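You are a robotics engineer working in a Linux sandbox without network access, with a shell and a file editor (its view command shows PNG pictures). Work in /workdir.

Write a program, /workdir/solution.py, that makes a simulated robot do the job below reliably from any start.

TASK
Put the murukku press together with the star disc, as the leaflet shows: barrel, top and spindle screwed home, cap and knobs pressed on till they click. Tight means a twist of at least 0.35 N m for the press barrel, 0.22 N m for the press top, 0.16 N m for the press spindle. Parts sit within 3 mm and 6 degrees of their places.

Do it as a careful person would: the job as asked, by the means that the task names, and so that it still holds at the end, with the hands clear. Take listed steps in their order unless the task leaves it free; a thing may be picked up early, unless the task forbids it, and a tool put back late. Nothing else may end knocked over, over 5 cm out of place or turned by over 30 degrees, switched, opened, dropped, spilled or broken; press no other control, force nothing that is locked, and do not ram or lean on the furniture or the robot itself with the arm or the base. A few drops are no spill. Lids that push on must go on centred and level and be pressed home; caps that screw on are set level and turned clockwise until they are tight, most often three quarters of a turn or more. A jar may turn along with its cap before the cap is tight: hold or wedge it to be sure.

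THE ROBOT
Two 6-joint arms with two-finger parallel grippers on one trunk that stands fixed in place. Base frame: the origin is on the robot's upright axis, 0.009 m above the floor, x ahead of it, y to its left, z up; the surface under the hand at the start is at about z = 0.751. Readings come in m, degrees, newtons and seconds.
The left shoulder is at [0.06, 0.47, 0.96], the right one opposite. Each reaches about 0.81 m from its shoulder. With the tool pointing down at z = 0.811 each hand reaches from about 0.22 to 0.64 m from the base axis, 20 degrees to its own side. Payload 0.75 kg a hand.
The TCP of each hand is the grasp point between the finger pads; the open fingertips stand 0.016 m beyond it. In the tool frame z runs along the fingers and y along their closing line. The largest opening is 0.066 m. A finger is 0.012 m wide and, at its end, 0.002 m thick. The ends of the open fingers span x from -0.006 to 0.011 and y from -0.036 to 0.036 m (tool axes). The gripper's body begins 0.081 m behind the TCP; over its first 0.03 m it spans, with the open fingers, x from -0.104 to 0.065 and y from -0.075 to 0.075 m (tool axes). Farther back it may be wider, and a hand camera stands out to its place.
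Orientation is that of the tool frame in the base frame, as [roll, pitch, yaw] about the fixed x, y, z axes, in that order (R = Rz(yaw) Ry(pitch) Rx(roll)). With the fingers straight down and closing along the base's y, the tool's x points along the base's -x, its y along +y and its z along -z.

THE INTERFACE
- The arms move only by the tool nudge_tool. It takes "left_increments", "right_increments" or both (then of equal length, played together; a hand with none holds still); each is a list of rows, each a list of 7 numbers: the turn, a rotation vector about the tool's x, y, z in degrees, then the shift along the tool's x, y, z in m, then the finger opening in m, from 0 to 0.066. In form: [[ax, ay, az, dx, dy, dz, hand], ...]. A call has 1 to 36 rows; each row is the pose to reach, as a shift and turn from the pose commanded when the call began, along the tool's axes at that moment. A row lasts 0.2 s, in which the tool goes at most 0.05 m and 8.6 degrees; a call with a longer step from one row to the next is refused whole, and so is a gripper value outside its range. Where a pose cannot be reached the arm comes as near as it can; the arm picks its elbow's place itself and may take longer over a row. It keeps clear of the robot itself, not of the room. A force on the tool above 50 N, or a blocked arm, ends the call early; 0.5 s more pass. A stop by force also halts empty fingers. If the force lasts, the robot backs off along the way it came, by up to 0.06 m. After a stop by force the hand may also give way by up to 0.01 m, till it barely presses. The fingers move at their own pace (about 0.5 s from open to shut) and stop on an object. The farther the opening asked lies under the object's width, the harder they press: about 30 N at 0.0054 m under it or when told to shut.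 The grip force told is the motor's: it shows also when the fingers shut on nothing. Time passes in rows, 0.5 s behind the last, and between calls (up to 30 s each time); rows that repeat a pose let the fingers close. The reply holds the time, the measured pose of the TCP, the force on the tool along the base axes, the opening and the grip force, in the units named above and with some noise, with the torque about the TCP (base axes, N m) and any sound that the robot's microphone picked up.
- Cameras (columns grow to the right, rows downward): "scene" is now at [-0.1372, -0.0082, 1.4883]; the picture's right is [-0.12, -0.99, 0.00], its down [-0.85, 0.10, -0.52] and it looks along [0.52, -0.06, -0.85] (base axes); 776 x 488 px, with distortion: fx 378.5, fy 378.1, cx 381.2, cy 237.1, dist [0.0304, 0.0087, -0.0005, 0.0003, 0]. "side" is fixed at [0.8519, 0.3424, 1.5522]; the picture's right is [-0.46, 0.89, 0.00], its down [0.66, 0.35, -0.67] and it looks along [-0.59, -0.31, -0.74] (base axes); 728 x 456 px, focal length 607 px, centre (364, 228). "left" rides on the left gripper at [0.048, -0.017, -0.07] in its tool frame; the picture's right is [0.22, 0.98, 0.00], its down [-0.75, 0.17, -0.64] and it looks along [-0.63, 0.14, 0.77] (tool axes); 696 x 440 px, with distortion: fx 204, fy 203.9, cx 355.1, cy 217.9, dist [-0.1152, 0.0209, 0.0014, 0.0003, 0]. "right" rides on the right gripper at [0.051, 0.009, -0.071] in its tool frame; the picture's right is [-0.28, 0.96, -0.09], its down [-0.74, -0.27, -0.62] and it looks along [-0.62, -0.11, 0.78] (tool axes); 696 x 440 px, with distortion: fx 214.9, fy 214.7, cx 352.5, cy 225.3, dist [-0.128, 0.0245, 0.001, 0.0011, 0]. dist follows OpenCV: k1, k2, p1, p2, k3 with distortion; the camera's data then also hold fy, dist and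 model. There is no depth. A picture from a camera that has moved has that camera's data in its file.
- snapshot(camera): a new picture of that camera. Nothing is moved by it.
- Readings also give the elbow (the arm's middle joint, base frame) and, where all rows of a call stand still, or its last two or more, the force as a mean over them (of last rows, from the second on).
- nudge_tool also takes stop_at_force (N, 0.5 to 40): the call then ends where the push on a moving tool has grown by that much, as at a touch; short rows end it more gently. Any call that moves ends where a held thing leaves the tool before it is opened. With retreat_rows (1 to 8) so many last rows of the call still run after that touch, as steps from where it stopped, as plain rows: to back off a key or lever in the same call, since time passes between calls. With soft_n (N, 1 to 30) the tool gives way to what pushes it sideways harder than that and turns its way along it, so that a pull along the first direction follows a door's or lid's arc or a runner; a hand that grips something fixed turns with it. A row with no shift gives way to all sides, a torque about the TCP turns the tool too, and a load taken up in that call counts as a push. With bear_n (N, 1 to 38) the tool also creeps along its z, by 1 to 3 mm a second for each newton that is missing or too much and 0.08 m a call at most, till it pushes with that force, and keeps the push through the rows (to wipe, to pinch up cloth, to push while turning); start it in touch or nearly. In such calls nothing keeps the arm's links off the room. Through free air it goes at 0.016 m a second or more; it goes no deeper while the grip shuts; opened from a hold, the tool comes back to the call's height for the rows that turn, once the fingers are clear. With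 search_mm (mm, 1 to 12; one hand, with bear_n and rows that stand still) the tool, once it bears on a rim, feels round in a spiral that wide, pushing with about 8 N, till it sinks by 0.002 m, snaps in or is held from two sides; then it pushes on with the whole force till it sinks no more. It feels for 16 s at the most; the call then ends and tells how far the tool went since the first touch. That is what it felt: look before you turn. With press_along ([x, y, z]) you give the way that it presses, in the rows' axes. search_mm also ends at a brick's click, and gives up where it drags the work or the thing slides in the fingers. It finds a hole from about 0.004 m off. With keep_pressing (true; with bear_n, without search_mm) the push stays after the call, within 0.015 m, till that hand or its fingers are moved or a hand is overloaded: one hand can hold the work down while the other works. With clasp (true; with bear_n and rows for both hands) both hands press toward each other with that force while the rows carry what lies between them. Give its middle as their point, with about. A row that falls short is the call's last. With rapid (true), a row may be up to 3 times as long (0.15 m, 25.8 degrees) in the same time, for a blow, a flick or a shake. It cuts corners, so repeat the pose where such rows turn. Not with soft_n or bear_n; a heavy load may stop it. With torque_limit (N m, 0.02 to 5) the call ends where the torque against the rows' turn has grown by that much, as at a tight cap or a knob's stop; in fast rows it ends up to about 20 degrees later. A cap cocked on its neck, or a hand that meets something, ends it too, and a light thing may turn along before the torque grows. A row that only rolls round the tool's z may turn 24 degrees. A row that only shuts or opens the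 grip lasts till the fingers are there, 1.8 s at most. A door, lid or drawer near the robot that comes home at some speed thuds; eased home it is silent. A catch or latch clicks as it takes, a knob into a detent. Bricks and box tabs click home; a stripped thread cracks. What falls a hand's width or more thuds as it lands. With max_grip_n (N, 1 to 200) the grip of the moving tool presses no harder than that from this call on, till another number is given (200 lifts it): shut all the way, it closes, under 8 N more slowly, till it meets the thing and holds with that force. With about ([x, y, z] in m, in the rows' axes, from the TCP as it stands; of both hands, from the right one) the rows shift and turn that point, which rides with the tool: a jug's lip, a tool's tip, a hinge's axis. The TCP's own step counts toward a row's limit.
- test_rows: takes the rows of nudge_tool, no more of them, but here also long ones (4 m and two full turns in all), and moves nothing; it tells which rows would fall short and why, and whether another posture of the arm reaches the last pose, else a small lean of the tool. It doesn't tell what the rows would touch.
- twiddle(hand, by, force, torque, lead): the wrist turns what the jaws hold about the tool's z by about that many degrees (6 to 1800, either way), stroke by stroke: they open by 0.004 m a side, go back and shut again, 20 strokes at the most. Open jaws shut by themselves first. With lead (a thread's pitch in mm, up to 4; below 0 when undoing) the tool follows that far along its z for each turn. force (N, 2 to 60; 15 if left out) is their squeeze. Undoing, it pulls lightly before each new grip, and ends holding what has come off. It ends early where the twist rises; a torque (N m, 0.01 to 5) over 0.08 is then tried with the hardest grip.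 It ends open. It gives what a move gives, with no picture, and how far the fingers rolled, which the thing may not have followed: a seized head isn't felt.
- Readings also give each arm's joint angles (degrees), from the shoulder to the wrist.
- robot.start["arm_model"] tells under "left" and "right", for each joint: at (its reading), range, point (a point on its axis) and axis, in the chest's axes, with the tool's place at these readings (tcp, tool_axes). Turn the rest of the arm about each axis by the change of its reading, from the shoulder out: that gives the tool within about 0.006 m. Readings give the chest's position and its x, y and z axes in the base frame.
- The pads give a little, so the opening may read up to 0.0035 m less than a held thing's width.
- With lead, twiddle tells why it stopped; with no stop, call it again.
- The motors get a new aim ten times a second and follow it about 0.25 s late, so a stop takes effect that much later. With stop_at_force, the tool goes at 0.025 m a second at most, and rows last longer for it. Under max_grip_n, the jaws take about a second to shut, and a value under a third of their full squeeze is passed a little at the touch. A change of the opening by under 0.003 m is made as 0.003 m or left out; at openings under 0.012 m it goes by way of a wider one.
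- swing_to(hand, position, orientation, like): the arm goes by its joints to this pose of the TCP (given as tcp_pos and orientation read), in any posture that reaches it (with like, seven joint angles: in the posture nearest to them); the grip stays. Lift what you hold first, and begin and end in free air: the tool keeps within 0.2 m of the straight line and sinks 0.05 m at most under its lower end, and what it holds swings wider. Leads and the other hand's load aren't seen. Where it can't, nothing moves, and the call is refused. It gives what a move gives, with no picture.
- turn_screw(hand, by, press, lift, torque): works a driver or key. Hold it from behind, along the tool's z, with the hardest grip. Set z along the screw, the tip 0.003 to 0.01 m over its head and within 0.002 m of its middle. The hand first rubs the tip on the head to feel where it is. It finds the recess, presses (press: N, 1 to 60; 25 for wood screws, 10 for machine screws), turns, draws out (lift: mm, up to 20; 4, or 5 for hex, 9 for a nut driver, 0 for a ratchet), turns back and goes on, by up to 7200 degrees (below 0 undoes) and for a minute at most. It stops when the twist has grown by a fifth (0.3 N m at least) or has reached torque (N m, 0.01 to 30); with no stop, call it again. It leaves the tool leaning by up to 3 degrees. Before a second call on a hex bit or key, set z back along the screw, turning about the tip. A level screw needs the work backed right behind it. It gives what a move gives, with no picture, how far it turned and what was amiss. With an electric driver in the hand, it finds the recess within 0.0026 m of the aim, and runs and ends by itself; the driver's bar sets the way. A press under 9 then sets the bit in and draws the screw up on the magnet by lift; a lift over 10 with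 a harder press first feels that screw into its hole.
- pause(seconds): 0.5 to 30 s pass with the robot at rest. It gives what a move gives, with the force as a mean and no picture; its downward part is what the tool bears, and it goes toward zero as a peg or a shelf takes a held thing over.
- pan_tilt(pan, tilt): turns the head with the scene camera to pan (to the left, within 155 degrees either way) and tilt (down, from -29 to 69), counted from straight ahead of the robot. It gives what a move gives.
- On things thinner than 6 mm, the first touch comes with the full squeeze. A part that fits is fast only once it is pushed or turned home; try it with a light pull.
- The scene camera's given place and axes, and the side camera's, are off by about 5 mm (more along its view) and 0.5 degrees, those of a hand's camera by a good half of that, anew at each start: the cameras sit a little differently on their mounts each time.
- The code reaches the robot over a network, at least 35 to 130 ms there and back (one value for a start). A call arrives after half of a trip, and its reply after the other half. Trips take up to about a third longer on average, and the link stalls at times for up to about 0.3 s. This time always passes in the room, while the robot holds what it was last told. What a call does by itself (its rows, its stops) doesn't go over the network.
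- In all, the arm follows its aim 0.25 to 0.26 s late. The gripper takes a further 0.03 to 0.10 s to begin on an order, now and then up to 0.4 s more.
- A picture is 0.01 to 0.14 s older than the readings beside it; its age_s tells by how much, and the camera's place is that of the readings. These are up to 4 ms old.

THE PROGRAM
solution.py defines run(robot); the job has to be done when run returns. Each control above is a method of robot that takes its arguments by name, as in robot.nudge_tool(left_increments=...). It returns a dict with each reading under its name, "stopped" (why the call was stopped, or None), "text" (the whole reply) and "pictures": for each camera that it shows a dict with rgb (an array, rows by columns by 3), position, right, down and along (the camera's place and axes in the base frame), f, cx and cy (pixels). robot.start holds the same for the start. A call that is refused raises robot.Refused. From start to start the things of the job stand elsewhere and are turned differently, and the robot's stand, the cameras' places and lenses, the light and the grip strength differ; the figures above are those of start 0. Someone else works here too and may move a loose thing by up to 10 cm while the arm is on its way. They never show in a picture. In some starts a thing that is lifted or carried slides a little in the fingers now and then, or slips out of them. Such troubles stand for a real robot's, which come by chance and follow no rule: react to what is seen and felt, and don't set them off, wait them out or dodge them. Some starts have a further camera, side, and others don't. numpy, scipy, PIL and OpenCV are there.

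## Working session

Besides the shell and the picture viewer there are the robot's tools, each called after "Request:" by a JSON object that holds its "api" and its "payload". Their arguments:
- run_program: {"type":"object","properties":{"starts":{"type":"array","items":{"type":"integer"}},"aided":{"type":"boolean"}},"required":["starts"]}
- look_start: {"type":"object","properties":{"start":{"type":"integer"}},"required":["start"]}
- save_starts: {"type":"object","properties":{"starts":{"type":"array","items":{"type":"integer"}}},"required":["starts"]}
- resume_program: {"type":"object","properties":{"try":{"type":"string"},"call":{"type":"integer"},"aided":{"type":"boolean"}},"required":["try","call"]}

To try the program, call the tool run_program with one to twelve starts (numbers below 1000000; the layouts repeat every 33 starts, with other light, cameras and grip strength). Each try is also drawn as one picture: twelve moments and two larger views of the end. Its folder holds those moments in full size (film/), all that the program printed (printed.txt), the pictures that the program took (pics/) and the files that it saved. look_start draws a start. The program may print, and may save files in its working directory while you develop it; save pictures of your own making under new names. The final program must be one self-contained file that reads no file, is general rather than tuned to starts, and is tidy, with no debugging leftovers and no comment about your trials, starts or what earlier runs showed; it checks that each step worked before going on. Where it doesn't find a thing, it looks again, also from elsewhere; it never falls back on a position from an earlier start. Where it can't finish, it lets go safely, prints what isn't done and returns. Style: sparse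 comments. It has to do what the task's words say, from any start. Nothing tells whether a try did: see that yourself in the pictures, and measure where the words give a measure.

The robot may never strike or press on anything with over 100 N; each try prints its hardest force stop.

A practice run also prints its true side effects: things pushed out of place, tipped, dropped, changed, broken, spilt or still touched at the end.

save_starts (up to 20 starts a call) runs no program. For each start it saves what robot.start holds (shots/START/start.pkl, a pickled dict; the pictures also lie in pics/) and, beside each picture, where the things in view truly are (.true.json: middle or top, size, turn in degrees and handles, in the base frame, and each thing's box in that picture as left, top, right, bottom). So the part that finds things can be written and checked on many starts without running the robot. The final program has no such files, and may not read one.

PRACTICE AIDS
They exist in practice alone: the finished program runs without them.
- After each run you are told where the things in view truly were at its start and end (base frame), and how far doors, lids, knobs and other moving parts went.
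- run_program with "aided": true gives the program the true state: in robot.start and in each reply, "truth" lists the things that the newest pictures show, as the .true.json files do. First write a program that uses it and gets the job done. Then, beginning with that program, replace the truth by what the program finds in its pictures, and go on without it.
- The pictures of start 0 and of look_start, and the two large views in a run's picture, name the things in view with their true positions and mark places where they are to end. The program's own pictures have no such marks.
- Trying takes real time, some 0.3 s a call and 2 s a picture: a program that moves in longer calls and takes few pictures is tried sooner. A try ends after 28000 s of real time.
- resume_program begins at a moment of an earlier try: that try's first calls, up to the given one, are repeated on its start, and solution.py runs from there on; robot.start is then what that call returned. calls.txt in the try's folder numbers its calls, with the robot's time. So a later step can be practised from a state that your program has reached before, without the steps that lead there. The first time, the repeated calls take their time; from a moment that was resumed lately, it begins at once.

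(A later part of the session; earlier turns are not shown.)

```bash
cd /workdir && wc -l src/*.py dev/*.py && cat src/70_fitting.py src/80_run.py
```

```text
   197 src/10_geom.py
    22 src/15_hand.py
   145 src/20_view.py
   216 src/25_shapes.py
    24 src/26_parts.py
   151 src/30_calib.py
   186 src/40_arm.py
   128 src/45_bench.py
    55 src/50_survey.py
   240 src/55_find.py
   188 src/60_grasp.py
   135 src/65_postures.py
   413 src/70_fitting.py
    13 src/80_run.py
   113 dev/aid.py
    25 dev/e1.py
    12 dev/e10.py
    28 dev/e2.py
    23 dev/e3.py
     6 dev/e4.py
    15 dev/e5.py
     8 dev/e6.py
     5 dev/e7.py
    21 dev/e8.py
    27 dev/e9.py
    33 dev/f1.py
    18 dev/f2.py
    18 dev/f3.py
    46 dev/main.py
    18 dev/rec.py
     8 dev/s1.py
  2537 total


# ---------------------------------------------------------------- fitting a part

# The part that each goes on, and the heights on it (mm) where its foot enters, is let go and ends.
Seat = namedtuple('Seat', 'under entry rest home')
SEATS = {'disc': Seat('stand', 76, 82, 64.6), 'barrel': Seat('stand', 76, 72.8, 66.3), 'piston': Seat('barrel', 75, 25, 0),
         'top': Seat('barrel', 75, 69.2, 63.3), 'spindle': Seat('top', 32, 29.6, 9.9),
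         'handle': Seat('spindle', 81, 70.6, 61), 'cap': Seat('spindle', 81, 75.3, 74.8), 'knob': Seat('handle', 24, 9, 8.5)}
# A thread's pitch, the height over which the part is gripped and its width there (mm), the twist when tight (N m), and
# how hard the hand can bear down (N): on the barrel and the top the fingertips find a ledge, on the spindle none.
Thread = namedtuple('Thread', 'pitch ledge width tight push')
THREADS = {'barrel': Thread(2, 17, 50, 0.35, 34), 'top': Thread(2, 16, 26, 0.22, 34), 'spindle': Thread(4.9, 49.5, 22, 0.16, 12)}


class Fitting:
    """One part's way from the table to its place on the press."""

    def __init__(self, bench, kind):
        self.bench, self.bot, self.kind, self.seat = bench, bench.bot, kind, SEATS[kind]
        self.arm, self.part, self.twist, self.x, self.misses = None, None, 0, 0, 0
        self.arc = 75 * (kind == 'spindle')
        self.rises = np.linspace(0, max(self.seat.entry - self.seat.rest, 0) + 24, 3) * MM
        self.onward = cache(self.onward)
        if kind == 'knob':
            away_from = next((t.middle for t in bench.press if t.kind == 'knob'), 0 * X)
            self.x = max((PIN, -PIN), key=lambda x: norm(bench.part('handle').point(0, x) - away_from))

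    def spot(self, height):
        return self.bench.part(self.seat.under).point(height, self.x)

    def offset(self, part):
        """How far the part's foot is off the axis, and how high, in mm."""
        off = (pos(part.at) - self.spot(0)) / MM / self.bench.scale
        return norm(off[:2]), off[2]

    @property
    def carried(self):
        if not self.arm.holding:
            raise Trouble('it slipped out of the fingers')
        return self.arm.load.moved(self.arm.at @ self.arm.load.at)

    def onward(self, arm, hold):
        there = Thing(self.kind, pose(self.spot(self.seat.rest)), self.bench.scale)
        costs = grasp_costs(self.bench, arm, grasps(there, hold, LEANS, np.arange(0, 360, 15) * DEG),
                            opening_for(there, hold, 8), self.rises)
        return with_arc(costs, self.arc // 15).min(1) + 1.3 * abs(LEANS - BEST_LEAN.get(self.kind, 40 * DEG))

    def fetch(self):
        bench = self.bench
        for _ in range(8):
            for arm in self.bot.arms:
                bench.park(arm)
            if self.misses < 2 and not any(t.kind == self.kind for t in bench.loose):
                search(bench)
            things = [t for t in bench.loose if t.kind == self.kind]
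            if not things:
                self.misses += 1
                raise Trouble('it is not to be seen')
            grasp, rest = min((plan_grasp(bench, t, self.onward) for t in things), key=lambda g: g.cost), None
            if grasp.cost > 18:
                cost, first, place = min((plan_shift(bench, t, self.onward) for t in things), key=lambda plan: plan[0])
                if cost + 6 < grasp.cost:
                    grasp, rest = first, place
            if not grasp.arm:
                raise Trouble('no hand can take hold of it')
            note('  grasp', grasp.cost, grasp.arm.name, grasp.hold[:3], np.arccos(-axis_of(grasp.tool) @ axis_of(grasp.thing.at)) / DEG, bool(rest))
            self.arm = grasp.arm
            if pick_up(bench, grasp):
                if not rest:
                    return
                set_down(bench, self.arm, rest)
        raise Trouble('it could not be picked up')

    def views(self, others):
        views = [arm.look() for arm in self.bot.arms if norm(pos(arm.at) - self.spot(self.seat.entry)) < 0.22]
        if not views:
            raise Trouble('no camera gets a view of the press')
        return sight_press(self.bench, views, others)

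    def sight_load(self, widely=False):
        """Finds anew how the load sits in the fingers, as seen against its seat."""
        arm, load = self.arm, self.arm.load
        views = [view.relative(arm.at) for view in self.views([self.carried])]
        press = [thing.moved(inverse(arm.at) @ thing.at) for thing in self.bench.press]
        slips = np.array([0, -11, 11, -23, 23, -36, 36] if widely else [0]) * DEG
        guesses = [load.moved(turned(load.at, about(1, slip), load.point(arm.hold.height))) for slip in slips]
        load, score = likeliest(guesses, views, 2.5 * MM, np.array([1.5, 2.5, 1.5]) * (1 + widely) * DEG, press)
        if score < 0.16:
            raise Trouble('it is not seen in the fingers')
        arm.load = load
        note('  load', self.bot.robot.n, (pos(self.carried.at) - self.spot(self.seat.entry)) / MM, self.carried.tilt / DEG)

    def aimed(self, height):
        """The tool pose, near the present one, that holds the load upright at this height over its seat."""
        r = uprighting(axis_of(self.carried.at)) @ rot(self.arm.at)
        return pose(self.spot(height) - r @ pos(self.arm.load.at), r)

    def offer(self):
        """Brings the load over its seat, with the other hand looking on."""
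        bench, arm = self.bench, self.arm
        for _ in range(3):
            bench.park(arm.other)
            tool = place_for(bench, arm, pose(self.spot(self.seat.rest)), self.rises, self.arc)
            bench.go(arm, arm.solve(shifted(tool, self.rises[-1] * Z), arm.solve(tool)[4]), arm.load)
            arm.plans = list(self.first_stroke(tool))
            bench.placed = [self.carried, arm.load.moved(tool @ arm.load.at)]
            watch(bench, arm.other, self.spot(self.seat.entry + 8))
            bench.placed = []
            self.sight_load(widely=True)
            if self.carried.tilt < 7 * DEG:
                return
        raise Trouble('it keeps slipping in the fingers')

    def lowest(self):
        """How low the load may be taken; the disc and the piston go as far as the fingers can follow."""
        if self.kind not in ('disc', 'piston'):
            return self.seat.rest - 2.5
        heights = np.arange(self.seat.rest + 5, self.seat.home, -0.5)
        fingers = apply(np.array([self.aimed(h) for h in heights]), hand_balls(self.arm.opening + 6 * MM)[:, :3])
        room = self.bench.part(self.seat.under).distance(fingers).min(1)
        return heights[np.minimum.accumulate(room) > 2.5 * MM].min(initial=heights[0])

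    def lower(self, aside):
        """Lets the load down into its seat. Tells if it went in."""
        arm, entry, lowest = self.arm, self.seat.entry, self.lowest()
        hover = max(entry + 2.8, lowest)
        arm.move(self.aimed(hover + 4), 0.006)
        self.sight_load()
        ok = arm.settle(shifted(self.aimed(hover), aside), self.spot(hover), 10, up=1.4 * MM)
        note('  settled', ok, (pos(self.carried.at) - self.spot(entry)) / MM)
        if self.kind == 'disc':
            return self.offset(self.carried)[0] < 0.9
        bias, stalls, height = arm.bias, 0, self.offset(self.carried)[1]
        while stalls < 6 and height > lowest + 1.5:
            goal = max(height - (2.5 if height > entry - 4 else 6), lowest)
            arm.creep(shifted(self.aimed(goal), aside), self.spot(goal))
            height, before = self.offset(self.carried)[1], height
            stalls = 0 if before - height > 0.5 else stalls + (1 if height > entry + 1.2 else 3)
            note('    down', (pos(self.carried.at) - self.spot(entry)) / MM, arm.force[2])
        arm.bias = bias
        self.sight_load()
        return self.seated()

    def seated(self):
        """Tells if the load is in its seat. The spindle's thread may catch at its very tip, which a light pull shows."""
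        arm, (off, height), (_, entry, rest, _) = self.arm, self.offset(self.carried), self.seat
        deep = height < rest + min(2.2, 0.55 * (entry - rest))
        if self.kind == 'spindle' and off < 2 and not deep and height < entry + 1.5:
            arm.follow(arm.line_to(shifted(arm.at, 0.014 * Z), 0.004))
            return self.offset(self.carried)[1] < height + 3.5
        return off < 2 and deep

    def first_stroke(self, tool):
        """The postures of a clockwise turn from this tool pose, as far as the arm gets."""
        path = self.arm.solve(turned(tool, about(2, -np.arange(0, self.arc + 1, STRIDE) * DEG), self.spot(0)), self.arm.q[4])
        good = (self.arm.slack(path) > 0) & (abs(np.diff(path, axis=0, prepend=path[:1])).max(1) < 30 * DEG)
        good &= self.bench.gaps(self.arm, path, self.arm.opening + 0.01).min(1) > 2 * MM
        return path[:max(np.cumprod(good).sum(), 1)]

    def insert(self):
        arm = self.arm
        self.offer()
        self.bot.heard = ''
        for reach, heading in [(0, 0), (0, 0), (0.8, 0), (0.8, 120), (0.8, 240), (1.3, 60), (1.3, 180), (1.3, 300)]:
            if self.lower(reach * MM * about(2, heading * DEG)[:, 0]):
                break
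        else:
            raise Trouble('it does not go in')
        if self.arc:
            arm.follow(self.first_stroke(self.aimed(self.seat.rest - 3)))
        if self.kind == 'cap':
            self.push(24)
        self.part, self.bench.placed = self.carried, [self.carried]
        draw_back(arm, arm.opening + (0.006 if self.kind == 'piston' else 0.011))
        self.inspect()

    def inspect(self):
        """Finds how the part sits on the press."""
        (_, entry, rest, home), height = self.seat, self.offset(self.part)[1]
        heights = [np.clip(height, home, entry)] if self.kind in THREADS else sorted({home, min(rest, entry), height})
        upright = uprighting(axis_of(self.part.at)) @ rot(self.part.at)
        guesses = [self.part.moved(pose(self.spot(height), upright)) for height in heights]
        views = self.views(guesses[:1])
        guesses = [self.part.moved(pose(self.spot(height), about(2, yaw * DEG) @ upright))
                   for height, yaw in grid(heights, range(0, 180 if self.kind == 'handle' else 1, 12))]
        part, score = likeliest(guesses, views, np.array([0.7, 0.7, 3]) * MM, np.array([1.5, 1.5, 4]) * DEG, self.bench.press)
        note('  INSPECT', self.bot.robot.n, self.offset(part)[0], self.offset(part)[1] - self.seat.home, part.tilt / DEG, score)
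        if score < (0.25 if self.kind in ('barrel', 'top') else 0.16):
            raise Trouble('it is not seen on the press')
        self.part, self.bench.placed = part, [part]

    @property
    def home(self):
        off, height = self.offset(self.part)
        return off < 2.2 and abs(height - self.seat.home) < 2.2 and self.part.tilt < 5 * DEG

    def push(self, most):
        """Presses down ever harder till it clicks; off the axis, a little inward and clockwise, so the press stays put."""
        arm = self.arm
        aim, q, start = arm.aim, arm.q, pos(arm.at)
        inward = (self.bench.press[0].middle - self.spot(0)) * [1, 1, 0] / (PIN * MM)
        for asked in [*np.arange(3, 0.65 * most, 4), most]:
            drift = (pos(arm.at) - start) * [1, 1, 0]
            note('    push', asked, (pos(arm.at) - start) / MM, arm.force[2], self.bot.heard)
            if 'snap' in self.bot.heard or norm(drift) > 5 * MM:
                break
            force = asked * (0.2 * inward + 0.1 * np.cross(Z, inward) - Z) - 0.6 * drift / MM
            if arm.send([aim + arm.bending(q, np.r_[force, 0, 0, 0])] * 3):
                break
        arm.follow([q])

    def clear(self):
        """Parks both arms, the one farther from the press first."""
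        for arm in sorted(self.bot.arms, key=lambda arm: arm is self.arm):
            self.bench.park(arm)

    def look_again(self):
        watch(self.bench, self.arm.other, self.spot(self.seat.entry))
        self.inspect()

    def screw(self):
        """Turns the part, stroke by stroke, down its thread. Returns the twist that it took in the end."""
        bench, (pitch, ledge, width, tight, push), home = self.bench, THREADS[self.kind], self.seat.home
        width, height = width * MM * bench.scale, self.offset(self.part)[1]
        opening, rise = min(width + 0.014, WIDE), self.part.height - ledge * MM + 0.01
        self.clear()
        arm, stroke = self.arm, _ = plan_strokes(bench, self.part, ledge, opening)
        # The twist is read true only with the wrist in the plane of the arm.
        aside = np.cross(axis_of(stroke), unit(self.spot(0) - arm.shoulder))[:, 2]
        probe = np.argmin(abs(aside[1:-1]) - 1e-4 * np.arange(len(stroke) - 2))
        lead, counted, limit, best, tries, snug = pitch * STRIDE / 360, height, tight + 0.05, 0, 0, False
        for number in range(60):
            to_go = int((min(height, counted + 1) - home) / lead)
            ending = snug or to_go < probe + 8
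            last = probe if ending else min(len(stroke) - 1, to_go)
            first = last if snug else max(last - max(to_go, 10), 0)
            start = shifted(stroke[first], self.spot(height))
            if number:
                back = np.linspace(done, first, abs(done - first) + 1).round().astype(int)
                arm.track(arm.solve(shifted(stroke[back], self.spot(height + 4)), 1), 0)
            else:
                come_down(bench, arm, start, opening, rise, 1)
            arm.move(start)
            arm.settle(start, pos(start), 3, across=0.6 * MM, up=MM)
            if abs(arm.grip(0) - width + MM) > 3 * MM:
                raise Trouble('the fingers did not close on it')
            sunk = lead * np.arange(last - first + 1)
            path = arm.solve(shifted(stroke[first:last + 1], self.spot(height) - sunk[:, None] * MM * Z), 1)
            stopped = not snug and arm.follow(path, 2, 4, torque_limit=limit)
            reached = norm(path - arm.q).argmin()
            height, counted, done = height - sunk[reached], min(counted, height) - 0.7 * sunk[reached], first + reached
            note('  stroke', self.bot.robot.n, height + sunk[reached] - home, reached, last - first, step_between(arm.tool(path[reached]), arm.at)[:3] / MM, arm.twist(self.spot(0)), arm.opening / MM, stopped and self.bot.reply['stopped'][:30])
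            due = snug or ending and not stopped and (min(height, counted + 1) < home - 0.3 or arm.twist(self.spot(0)) > 0.13)
            twist = self.tighten(tight + 0.17, push) if due else 0
            best, tries = max(best, twist), tries + (twist > min(tight - 0.03, 0.2))
            if twist > tight + 0.17 - 0.04 * tries or tries > 3 or counted < home - 1 - 1.5 * pitch:
                break
            snug, limit = stopped and height < home + 1.5, limit + 0.07 * stopped
            arm.grip(opening)
            arm.anchor()
            part = self.part.moved(pose(self.spot(max(height, home))))
            views = self.views([part])
            part = part.moved(pose(self.spot(max(height, home))))
            self.part = part.fitted(views, np.array([0.1, 0.1, 2]) * MM, others=bench.press)
            height = np.clip(self.offset(self.part)[1], home, self.seat.entry)
        draw_back(arm, opening, rise)
        self.part = self.part.moved(pose(self.spot(max(height, home))))
        bench.placed = [self.part]
        note('  TIGHT', twist)
        return best

    def tighten(self, wanted, most):
        """Twists the gripped part, bearing down harder while the stand turns along. Returns the twist that it took."""
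        arm, foot, start, twists, push = self.arm, self.spot(0), self.arm.at, [0, 0], most / 3
        ahead = arm.relaxed() - arm.q
        for step in range(16):
            tool = turned(start, about(2, -1.25 * step * DEG), foot)
            drift = pos(arm.at) - pos(tool)
            q = arm.solve(shifted(tool, max(drift[2], -6 * MM) * Z), 1)
            force = -push * Z - 0.5 * drift * [1, 1, 0] / MM
            if arm.send([q + ahead + arm.bending(q, np.r_[force, 0, 0, 0])] * 4):
                break
            twists.append(arm.twist(foot))
            note('    twist', step, arm.twist(foot), push, arm.force, (step_between(start, arm.at) / np.r_[[MM] * 3, [DEG] * 3])[[0, 1, 2, 5]])
            if min(twists[-2:]) > wanted or step > 3 and max(twists[-3:]) < 0.12:
                break
            push = min(push + min(most / 8 * (twists[-1] < twists[-2] + 0.1), 0.6 * (38 - norm(arm.force))), most)
        arm.send([arm.q + ahead] * 2)
        self.bench.press = [t.moved(shifted(t.at, drift * [1, 1, 0])) for t in self.bench.press]
        return sorted(twists)[-2]

    def drop_handle(self):
        """Pushes the bar round with a fingertip, so that the handle drops once it matches the hexagon."""
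        angles = heading_of(rot(self.part.at)[:, 0]) + np.linspace(50, -50, 46) * DEG
        self.clear()
        self.bench.placed = []
        paths = [self.spot(self.seat.rest + 3.5) + 0.026 * self.bench.scale * about(2, angles + end)[..., 0] for end in (0, np.pi)]
        arm, tools = self.arm, _ = plan_touch(self.bench, paths)
        self.bench.placed = [self.part]
        come_down(self.bench, arm, tools[0], 0)
        arm.move(tools[0], 0.005)
        arm.settle(tools[0], pos(tools[0]), 3, across=MM, up=0.7 * MM)
        arm.follow(arm.solve(tools, arm.q[4]))
        draw_back(arm, 0)
        arm.grip(WIDE)
        self.look_again()

    def press_on(self, most):
        """Presses on the part's top with shut fingertips."""
        self.clear()
        arm, (tool,) = self.arm, _ = plan_touch(self.bench, [apply(self.part.at, self.part.height * Z[None])])
        come_down(self.bench, arm, tool, 0)
        arm.move(shifted(tool, 0.004 * Z), 0.005)
        arm.settle(shifted(tool, 0.003 * Z), pos(tool), 4, across=0.6 * MM)
        arm.move(shifted(tool, -0.002 * Z), 0.002)
        self.push(most)
        draw_back(arm, 0)
        arm.grip(WIDE)
        self.look_again()

    def pinch(self):
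        """Squeezes the knob onto the bar between the fingers; a push from above would lever the cap off."""
        self.clear()
        arm, tool = self.arm, _ = plan_pinch(self.bench, (self.spot(0) + self.part.point(31)) / 2)
        arm.grip(WIDE)
        self.bench.go(arm, arm.solve(tool @ pose(-0.035 * Z), arm.solve(tool)[4]))
        arm.move(tool)
        arm.settle(tool, pos(tool), 3, across=0.8 * MM, up=MM)
        arm.grip(0)
        arm.send([arm.aim] * 4)
        note('  pinch', arm.name, step_between(tool, arm.at)[:3] / MM, arm.opening / MM / self.bench.scale, self.bot.heard)
        draw_back(arm, WIDE, 0.035)
        self.look_again()

    def fasten(self, attempt):
        if self.kind in THREADS:
            if not self.home or self.twist < THREADS[self.kind].tight:
                self.twist = self.screw()
                self.look_again()
            if self.twist < THREADS[self.kind].tight:
                raise Trouble('it is not tight')
        elif self.kind == 'handle' and not self.home:
            self.drop_handle()
        elif self.kind in ('cap', 'knob') and 'snap' not in self.bot.heard:
            if self.kind == 'knob' and attempt % 3 < 2:
                self.pinch()
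            else:
                self.press_on(min(41 + 2 * attempt, 47))
            if 'snap' not in self.bot.heard:
                raise Trouble('it did not click')
        elif not self.home:
            self.press_on(6)
        if not self.home:
            raise Trouble('it does not sit in its place')

    def lodged(self):
        if self.offset(self.carried)[0] < 3:
            with suppress(Trouble):
                self.sight_load(widely=True)
                return self.carried.tilt < 6 * DEG and self.seated()
        return False

    def recover(self):
        """Frees the hands and finds out where the part has got to."""
        bench, arm = self.bench, self.arm
        if arm and arm.load and (not arm.holding or self.lodged()):
            part, arm.load = arm.load.moved(arm.at @ arm.load.at), None
            self.part = part if self.offset(part)[0] < 30 else None
        free_hands(bench)
        if bench.lost:
            search(bench)
        if self.part:
            bench.placed = [self.part.moved(pose(self.spot(min(self.offset(self.part)[1], self.seat.entry)), rot(self.part.at)))]
            for arm in self.bot.arms:
                watch(bench, arm, self.spot(self.seat.entry))
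            try:
                self.inspect()
            except Trouble:
                self.part = self.part if bench.lost or self.twist else None
            self.clear()
        if bench.lost:
            raise Trouble('the press is not to be seen')
        if self.part and (self.part.tilt > 6 * DEG or self.offset(self.part)[0] > 3) and self.kind != 'disc':
            bench.loose.append(self.part)
            self.part = None
        bench.placed = [self.part] if self.part else []

    def carry_out(self):
        for attempt in range(7):
            try:
                if attempt:
                    self.recover()
                if not self.part:
                    self.fetch()
                    self.insert()
                self.fasten(attempt)
                break
            except Trouble as trouble:
                print(f'{self.kind}: {trouble}')
                note('TROUBLE', self.bot.robot.n, trouble)
        else:
            raise Trouble(f'the {self.kind} could not be fitted')
        yaw = heading_of(rot(self.part.at)[:, 0])
        height = (self.offset(self.part)[1] + self.seat.home) / 2
        self.bench.press.append(self.part.moved(pose(self.spot(height), about(2, yaw))))
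        self.bench.placed = []
        self.clear()
        if self.kind == 'knob' and 'pop' in self.bot.heard:
            cap = Fitting(self.bench, 'cap')
            cap.part, self.bot.heard = self.bench.part('cap'), ''
            self.bench.press.remove(cap.part)
            cap.carry_out()


def run(robot):
    bench = Bench(Bot(robot))
    try:
        survey(bench)
        for kind in STEPS:
            Fitting(bench, kind).carry_out()
        print('The press is put together.')
    except Trouble as trouble:
        print(f'Stopped: {trouble}. Not done:', ', '.join(STEPS[max(len(bench.press) - 1, 0):]))
        with suppress(Trouble):
            free_hands(bench)
```

```bash
cd /workdir && cat src/60_grasp.py src/65_postures.py
```

```text
# ---------------------------------------------------------------- picking up and setting down

PAD = np.array([3, 0, 16]) * MM
LEANS = np.arange(-170, 181, 10) * DEG
# Where a part is gripped: height and width there, how far the fingertips reach past that point (mm), a penalty, and
# how far that point lies off the part's axis.
Hold = namedtuple('Hold', 'height width bite penalty x', defaults=[0, 0])
HOLDS = {'disc': [Hold(1.2, 47.5, 3.5), Hold(1.2, 47.5, 0, 3), Hold(1.2, 47.5, -1, 6)],
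         'barrel': [Hold(48, 50, 9), Hold(62, 50, 7, 1), Hold(28, 50, 7, 1)],
         'piston': [Hold(65, 20, 6), Hold(46, 14, 4, 3), Hold(4.5, 42.4, 3, 3)],
         'top': [Hold(27, 26, 4), Hold(8, 57.6, 5, 2)],
         'spindle': [Hold(55, 22, 4), Hold(36, 10.8, 3, 2)],
         'handle': [Hold(7.5, 21.8, 3), Hold(8.5, 21.8, 2, 1), Hold(4, 21.8, 3, 2)],
         'cap': [Hold(7, 17.6, 3), Hold(7, 17.6, 1.5, 1), Hold(3.5, 17.6, 2, 2)],
         'knob': [Hold(20.5, 22.8, 5), Hold(20.5, 22.8, 2.5, 1)]}
# These only serve to take a part to a better place.
MAKESHIFT_HOLDS = {'spindle': [Hold(24, 10.8, 3, 2), Hold(13, 10.8, 3, 3), Hold(68, 10.5, 3, 3)],
                   'handle': [Hold(18, 6.8, 3, 3, PIN), Hold(18, 6.8, 3, 3, -PIN), Hold(4.3, 13.6, 2, 3, 22),
                              Hold(4.3, 13.6, 2, 3, -22)]}
BEST_LEAN = {'disc': 5 * DEG, 'piston': 10 * DEG, 'top': 25 * DEG, 'handle': 20 * DEG, 'cap': 25 * DEG}
Grasp = namedtuple('Grasp', 'cost thing arm hold tool opening', defaults=[np.inf] + 5 * [None])


def grasps(thing, hold, leans, spins):
    """Tool poses (leans, spins) at a part. The lean is between the fingers and the part's axis."""
    r = about(2, spins) @ about(1, -np.asarray(leans, float))[:, None] @ DOWN
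    return thing.at @ pose((hold.x * X + hold.height * Z) * MM * thing.scale - r @ (PAD - hold.bite * MM * Z), r)


def opening_for(thing, hold, spare):
    return min((hold.width * thing.scale + spare) * MM, WIDE)


def grasp_costs(bench, arm, tools, opening, rises, **options):
    roll = tools[..., 2, 1]
    sane = (axis_of(tools)[..., 2] < 0.2) & (abs(roll) < 0.55)
    costs = np.full(sane.shape, np.inf)
    costs[sane] = bench.cost(arm, tools[sane], opening, rises, **options) + 8 * roll[sane] ** 2
    return costs


def plan_grasp(bench, thing, onward, skip=(), more_holds=()):
    """The best grasp; onward(arm, hold) tells for each lean what it costs to go on with it."""
    best = Grasp()
    for hold in (*HOLDS[thing.kind], *more_holds):
        across_bar = thing.kind == 'handle' and abs(hold.x) < PIN
        tools = grasps(thing, hold, LEANS, np.arange(0, 360, 180 if across_bar else 15) * DEG)
        for arm in bench.bot.arms:
            for spare, penalty in ((14, 0), (9, 0.5), (5, 1.5)):
                rest = onward(arm, hold) + hold.penalty + penalty
                some = rest < best.cost
                if some.any():
                    opening = opening_for(thing, hold, spare)
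                    costs = grasp_costs(bench, arm, tools[some], opening, (0, 0.012, 0.028, 0.045), thing=thing, skip=skip)
                    costs += rest[some, None]
                    if costs.min() < best.cost:
                        best = Grasp(costs.min(), thing, arm, hold, tools[some].reshape(-1, 4, 4)[costs.argmin()], opening)
    return best


def likeliest(guesses, views, shift, tilt, others):
    """The guess that the views bear out best once it is fitted, and how well; the first, unturned, wins a near tie."""
    scores, fits = zip(*(scan([guess], views, shift, tilt * (k > 0), others) for k, guess in enumerate(guesses[:1] + guesses)))
    best = np.argmax(scores * np.interp(np.arange(len(fits)), [0, 1, 2], [1.09, 1.04, 1]))
    note('   likeliest', best, scores[0], scores[best], scores[-1], (fits[best][0].middle - guesses[0].middle) / MM)
    return fits[best][0], scores[best]


def pick_up(bench, grasp):
    """The part in the tool's frame; None if it lay otherwise than was thought, so that another grasp is needed."""
    _, thing, arm, hold, tool, opening = grasp
    bench.park(arm.other)
    arm.grip(opening + 0.01)
    bench.go(arm, arm.solve(shifted(tool, 0.045 * Z), arm.solve(tool)[4]))
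    others, views, seen = [t for t in bench.solids if t is not thing], [], thing
    tilt = 0 if thing.kind != 'handle' and np.sin(thing.tilt) < 0.02 else np.array([1.5, 1.5, 5]) * DEG
    for rise in (0.022, 0.005):
        views.append(arm.look())
        guesses = [seen] + [seen.flipped()] * (thing.kind in ('barrel', 'spindle', 'knob'))
        seen, score = likeliest(guesses, views, np.array([4, 4, 0.3]) * MM, tilt, others)
        bench.loose = [t for t in bench.loose if t in others] + [seen] * int(score > 0.17)
        if score <= 0.17 or norm(seen.middle - thing.middle) > 4 * MM or axis_of(seen.at) @ axis_of(thing.at) < 0.98:
            arm.move(shifted(tool, 0.045 * Z))
            return None
        target = seen.at @ inverse(thing.at) @ tool
        arm.asked = opening
        arm.move(shifted(target, rise * Z))
    arm.settle(target, pos(target), 5, across=0.7 * MM, up=0.7 * MM)
    note('   at', step_between(target, arm.at)[:3] / MM)
    held = seen.moved(inverse(arm.at) @ seen.at)
    gripped = held.point(hold.height, hold.x)
    squared = turn(np.cross(axis_of(held.at), unit(axis_of(held.at) * [1, 0, 1])))
    held = held.moved(shifted(turned(held.at, squared, gripped), -gripped * Y))
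    misfit = arm.grip(0) - opening_for(thing, hold, -1)
    note('   grip', misfit / MM)
    if abs(misfit) > 3 * MM:
        arm.grip(opening)
        arm.move(shifted(target, 0.045 * Z))
        return None
    bench.loose.remove(seen)
    arm.load, arm.hold = held, hold
    arm.move(shifted(target, 0.045 * Z), 0.007)
    return held


def place_for(bench, arm, at, rises, arc=0):
    """The tool pose that puts the load at this pose, turned about its own axis as suits the arm best."""
    tools = at @ pose(r=about(2, np.arange(0, 360, 7.5) * DEG)) @ inverse(arm.load.at)
    costs = with_arc(grasp_costs(bench, arm, tools, opening_for(arm.load, arm.hold, 8), rises), arc // 7.5)
    if not np.isfinite(costs.min()):
        raise Trouble('it is held so that it cannot be put in place')
    return tools[costs.argmin()]


def with_arc(costs, steps):
    """Costs over a full turn of spins, raised where the hand can't go on clockwise for so many steps."""
    return costs + sum(np.minimum(np.roll(costs, k + 1, -1), 4) for k in range(int(steps))) / max(steps, 1)


def free_spots(bench, thing):
    """Level places where the thing has room, the best first."""
    spots = apply(bench.front, grid(np.arange(0.045, 0.27, 0.015), np.arange(-0.42, 0.42, 0.015), [0]))
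    rim = spots[:, None] + (thing.extent + 4 * MM) * about(2, np.arange(12) * 30 * DEG)[..., 0]
    raised = np.any([board.distance(rim * [1, 1, 0] + board.middle * Z) < 0 for board in bench.boards], 0)
    spots[:, 2] = bench.level + 8 * MM * bench.scale * raised[:, 0]
    spots = spots[raised.all(1) | ~raised.any(1)]
    room = np.min([norm((spots - t.middle)[:, :2]) - norm((t.skin() - t.middle)[:, :2]).max()
                   for t in bench.solids if t is not thing]
                  + [(spots - pos(bench.card)) @ axis_of(bench.card), 0.02 - bench.astray(spots),
                     (spots - pos(bench.front)) @ rot(bench.front)[:, 0]], 0) - thing.extent
    merit = np.minimum(room, 0.035) - 0.06 * norm(spots - pos(bench.press[0].at))
    chosen = []
    for k in np.argsort(-merit):
        if room[k] > 8 * MM and all(norm(spots[k] - spot) > 0.07 for spot in chosen):
            chosen.append(spots[k])
    return chosen


def ways_to_rest(thing, spot):
    tilts = [0] if thing.kind == 'handle' else [84] if thing.kind == 'spindle' else LOOKS[thing.kind][1][:2]
    return [t.moved(shifted(t.at, spot)) for t in resting(thing.kind, thing.scale, tilts, 45 * DEG)]


def set_down(bench, arm, rest):
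    tool = place_for(bench, arm, shifted(rest.at, MM * Z), (0, 0.02, 0.04))
    bench.park(arm.other)
    bench.go(arm, arm.solve(shifted(tool, 0.04 * Z), arm.solve(tool)[4]), arm.load)
    arm.move(shifted(tool, 0.006 * Z))
    arm.move(shifted(tool, -0.002 * Z), 0.002)
    if arm.holding:
        bench.loose.append(arm.load.moved(shifted(tool, -MM * Z) @ arm.load.at))
    arm.grip(arm.opening + 0.009)
    arm.load = None
    arm.move(shifted(tool, 0.04 * Z), 0.006)


def put_aside(bench, arm):
    """Sets the load down wherever that can be done."""
    for spot in free_spots(bench, arm.load):
        for rest in ways_to_rest(arm.load, spot):
            try:
                place_for(bench, arm, shifted(rest.at, MM * Z), (0, 0.02, 0.04))
            except Trouble:
                continue
            return set_down(bench, arm, rest)
    raise Trouble('there is no room to set it down')


def plan_shift(bench, thing, onward):
    """A grasp and a place to rest the thing, from where it can be taken as it has to be."""
    best, spins = (np.inf, None, None), np.arange(0, 360, 15) * DEG
    for spot in free_spots(bench, thing)[:10]:
        for rest in ways_to_rest(thing, spot):
            @cache
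            def lowering(arm, hold, rest=rest):
                return grasp_costs(bench, arm, grasps(rest, hold, LEANS, spins), opening_for(thing, hold, 9),
                                   (0, 0.02, 0.045), skip=[thing]).min(1)

            first = plan_grasp(bench, thing, lowering, more_holds=MAKESHIFT_HOLDS.get(thing.kind, ()))
            if first.cost < best[0]:
                total = first.cost + plan_grasp(bench, rest, onward, [thing]).cost
                if total < best[0]:
                    best = total, first, rest
        if best[0] < 12:
            break
    return best


# ---------------------------------------------------------------- postures at the press

STRIDE = 7.5


def watch(bench, arm, point):
    """Takes the hand's camera to a clear view of the point, across the other camera's. Tells if there is one."""
    heading, slope, roll, aside, far = grid(np.arange(0, 360, 15) * DEG, np.array([10, 22, 34, 48]) * DEG,
                                            np.arange(-180, 180, 30) * DEG, np.array([15, 35, 55]) * DEG,
                                            [0.13, 0.155, 0.185, 0.23]).T
    sight = about(2, heading) @ about(1, slope)
    r = sight @ about(0, roll) @ about(1, 90 * DEG + aside)
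    eyes = point - far[:, None] * sight[..., 0]
    tools = pose(eyes - r @ pos(arm.eye.pose), r)
    q = arm.solve(tools)
    alike = np.cos(heading - heading_of(point - pos(arm.other.at @ arm.other.eye.pose))) ** 2
    shown = arm.eye.shows(apply(inverse(tools), point + grid(*[[-0.022, 0, 0.022]] * 3))).mean(1)
    cost = 25 * far + 2 * abs(slope - 22 * DEG) + 3 * alike - 5 * shown + 0.15 * norm(q - arm.q)
    usable = np.flatnonzero(arm.slack(q) > 2 * DEG)
    balls, radii = arm.other.balls(arm.other.q[None], WIDE)
    arm.grip(WIDE)
    for some in np.array_split(usable[np.argsort(cost[usable])], len(usable) // 150 + 1):
        for k in some[bench.gaps(arm, q[some], WIDE).min(1) > 0.014]:
            line = np.linspace(point, eyes[k], 20)[4:]
            if (norm(line[:, None] - balls[0]) > radii).all() and bench.distance(line, bench.press).min() > 0:
                try:
                    bench.route(arm, q[k], leeway=2 * MM)
                except Trouble:
                    continue
                bench.go(arm, q[k])
                note('   watch', arm.name, far[k], slope[k] / DEG, roll[k] / DEG, aside[k] / DEG, alike[k], shown[k])
                return True
    return False


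def sight_press(bench, views, others):
    """Finds the press anew. Returns the views, each moved so that it agrees with the press's upper parts."""
    group = [thing for thing in bench.press if thing.kind not in ('disc', 'piston', 'cap', 'knob')][-3:]
    turning = 3 * DEG * Z * (group[-1].kind == 'handle')
    fits = [fit_together(group, views, np.array([3, 3, 0]) * MM, turning, (2, 2, 1), others)]
    scores = [group_agreement(fits[0], views, others)]
    for spread, enough in ((3, 0.42), (7, 0.3), (14, 0.25)):
        if max(scores) < enough:
            fits.append(scan(group, views, spread * MM * (X + Y), turning * spread / 2, others)[1])
            scores.append(group_agreement(fits[-1], views, others) - 1.5 * norm(fits[-1][-1].middle - group[-1].middle))
    found, bench.lost = fits[np.argmax(scores)], max(scores) < 0.13
    if bench.lost:
        raise Trouble('the press is not where it was')
    bench.press = [t.moved(found[-1].at @ inverse(group[-1].at) @ t.at) for t in bench.press]
    shifts = [fit_together(found[-2:], [v], MM, 0, (1.5, 1, 1), others)[-1].middle - found[-1].middle for v in views]
    note('   press', scores[0], max(scores), len(scores), (found[-1].middle - group[-1].middle)[:2] / MM, norm(np.array(shifts)) / MM)
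    return [view.relative(pose(shift)) for view, shift in zip(views, shifts)]


def plan_strokes(bench, part, ledge, opening):
    """The arm that can turn the part best with its fingertips just over a ledge, and the tool poses of its clockwise
    stroke, from the part's foot."""
    best = (-np.inf,)
    for arm in bench.bot.arms:
        for lean in np.arange(0, 61, 6) * DEG:
            tools = grasps(part.moved(pose(pos(part.at))), Hold(ledge, 0, 3), [lean], -np.arange(0, 360, STRIDE) * DEG)[0]
            tools = shifted(tools, (part.point(ledge + 3.5)[2] - apply(tools[0], FINGER[0])[:, 2].min()) * Z)
            q, costs = arm.solve(tools, 1), bench.cost(arm, tools, opening, (0, 0.012), wrist=1)
            good = np.isfinite(costs) & (arm.slack(q) > 3 * DEG) & (abs(q - np.roll(q, 1, 0)).max(1) < 24 * DEG)
            runs, count = ndimage.label(np.tile(good, 2))
            if count:
                run = np.flatnonzero(runs == np.bincount(runs)[1:].argmax() + 1) % len(good)
                merit = 3 * min(len(run) * STRIDE, 60) + len(run) * STRIDE - 1.5 * lean / DEG
                if merit > best[0] and len(run) > 4:
                    best = merit, arm, shifted(tools[run], -pos(part.at)), lean
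    if len(best) == 1:
        raise Trouble('no hand can turn it')
    note('  strokes', best[1].name, len(best[2]) * 7.5, best[3] / DEG)
    return best[1:3]


def plan_touch(bench, paths):
    """An arm and the tool poses, all turned alike, that lead its shut fingertips along one of these paths."""
    lean, yaw = grid(np.arange(0, 51, 10), np.arange(-90, 91, 30)).T * DEG
    best = (np.inf,)
    for arm in bench.bot.arms:
        for path in paths:
            r = about(2, heading_of(path[0] - arm.shoulder)) @ about(1, -lean) @ about(2, yaw) @ DOWN
            tools = pose(path[:, None] - r @ PAD, r)
            costs = 4 * lean + abs(yaw) + np.max([bench.cost(arm, t, 0, (0.004, 0.025)) for t in tools[::9]], 0)
            if costs.min() < best[0]:
                best = costs.min(), arm, tools[:, costs.argmin()]
    if len(best) == 1:
        raise Trouble('no fingertip can reach it')
    return best[1:]


def plan_pinch(bench, point):
    """An arm and a level tool pose with one fingertip over this point and the other under it."""
    heading, roll = grid(np.arange(0, 360, 10), [-90, 90]).T * DEG
    r = about(2, heading) @ about(1, 90 * DEG) @ about(2, roll)
    tools = pose(point - r @ (PAD - 1.5 * MM * Z), r)
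    costs = np.array([sum(bench.cost(arm, tools @ pose(-back * Z), WIDE, [0], wrist=arm.solve(tools)[:, 4])
                          for back in (0, 0.015, 0.035)) for arm in bench.bot.arms])
    if not np.isfinite(costs.min()):
        raise Trouble('no hand can squeeze it on')
    side, k = np.unravel_index(costs.argmin(), costs.shape)
    return bench.bot.arms[side], tools[k]


def come_down(bench, arm, tool, opening, rise=0.02, wrist=None):
    bench.park(arm.other)
    arm.grip(opening)
    bench.go(arm, arm.solve(shifted(tool, rise * Z), arm.solve(tool, wrist)[4]))


def draw_back(arm, opening, far=0.024):
    """Lets go and lifts the hand, or backs it out if one finger lies under the other."""
    arm.grip(opening)
    arm.load = None
    path = arm.line_to(shifted(arm.at, far * (Z if abs(arm.at[2, 1]) < 0.9 else -axis_of(arm.at))), 0.006)
    arm.follow(path, 1)
    arm.swing(path[-1])


def free_hands(bench):
    """Lifts the hands off whatever they touch, sets a load down and parks them."""
    for arm in sorted(bench.bot.arms, key=lambda arm: arm.asked == 0):
        near = bench.gaps(arm, arm.q[None], arm.opening, arm.load).min() < 0.012
        if arm.load and arm.holding:
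            arm.follow(arm.line_to(shifted(arm.at, near * (0.015 + arm.load.height) * Z), 0.006))
            arm.anchor()
            bench.park(arm.other)
            put_aside(bench, arm)
        else:
            draw_back(arm, arm.opening + 0.01 * arm.holding, 0.04 * near)
    for arm in sorted(bench.bot.arms, key=lambda arm: -bench.distance(pos(arm.at)[None])[0]):
        bench.park(arm)
```

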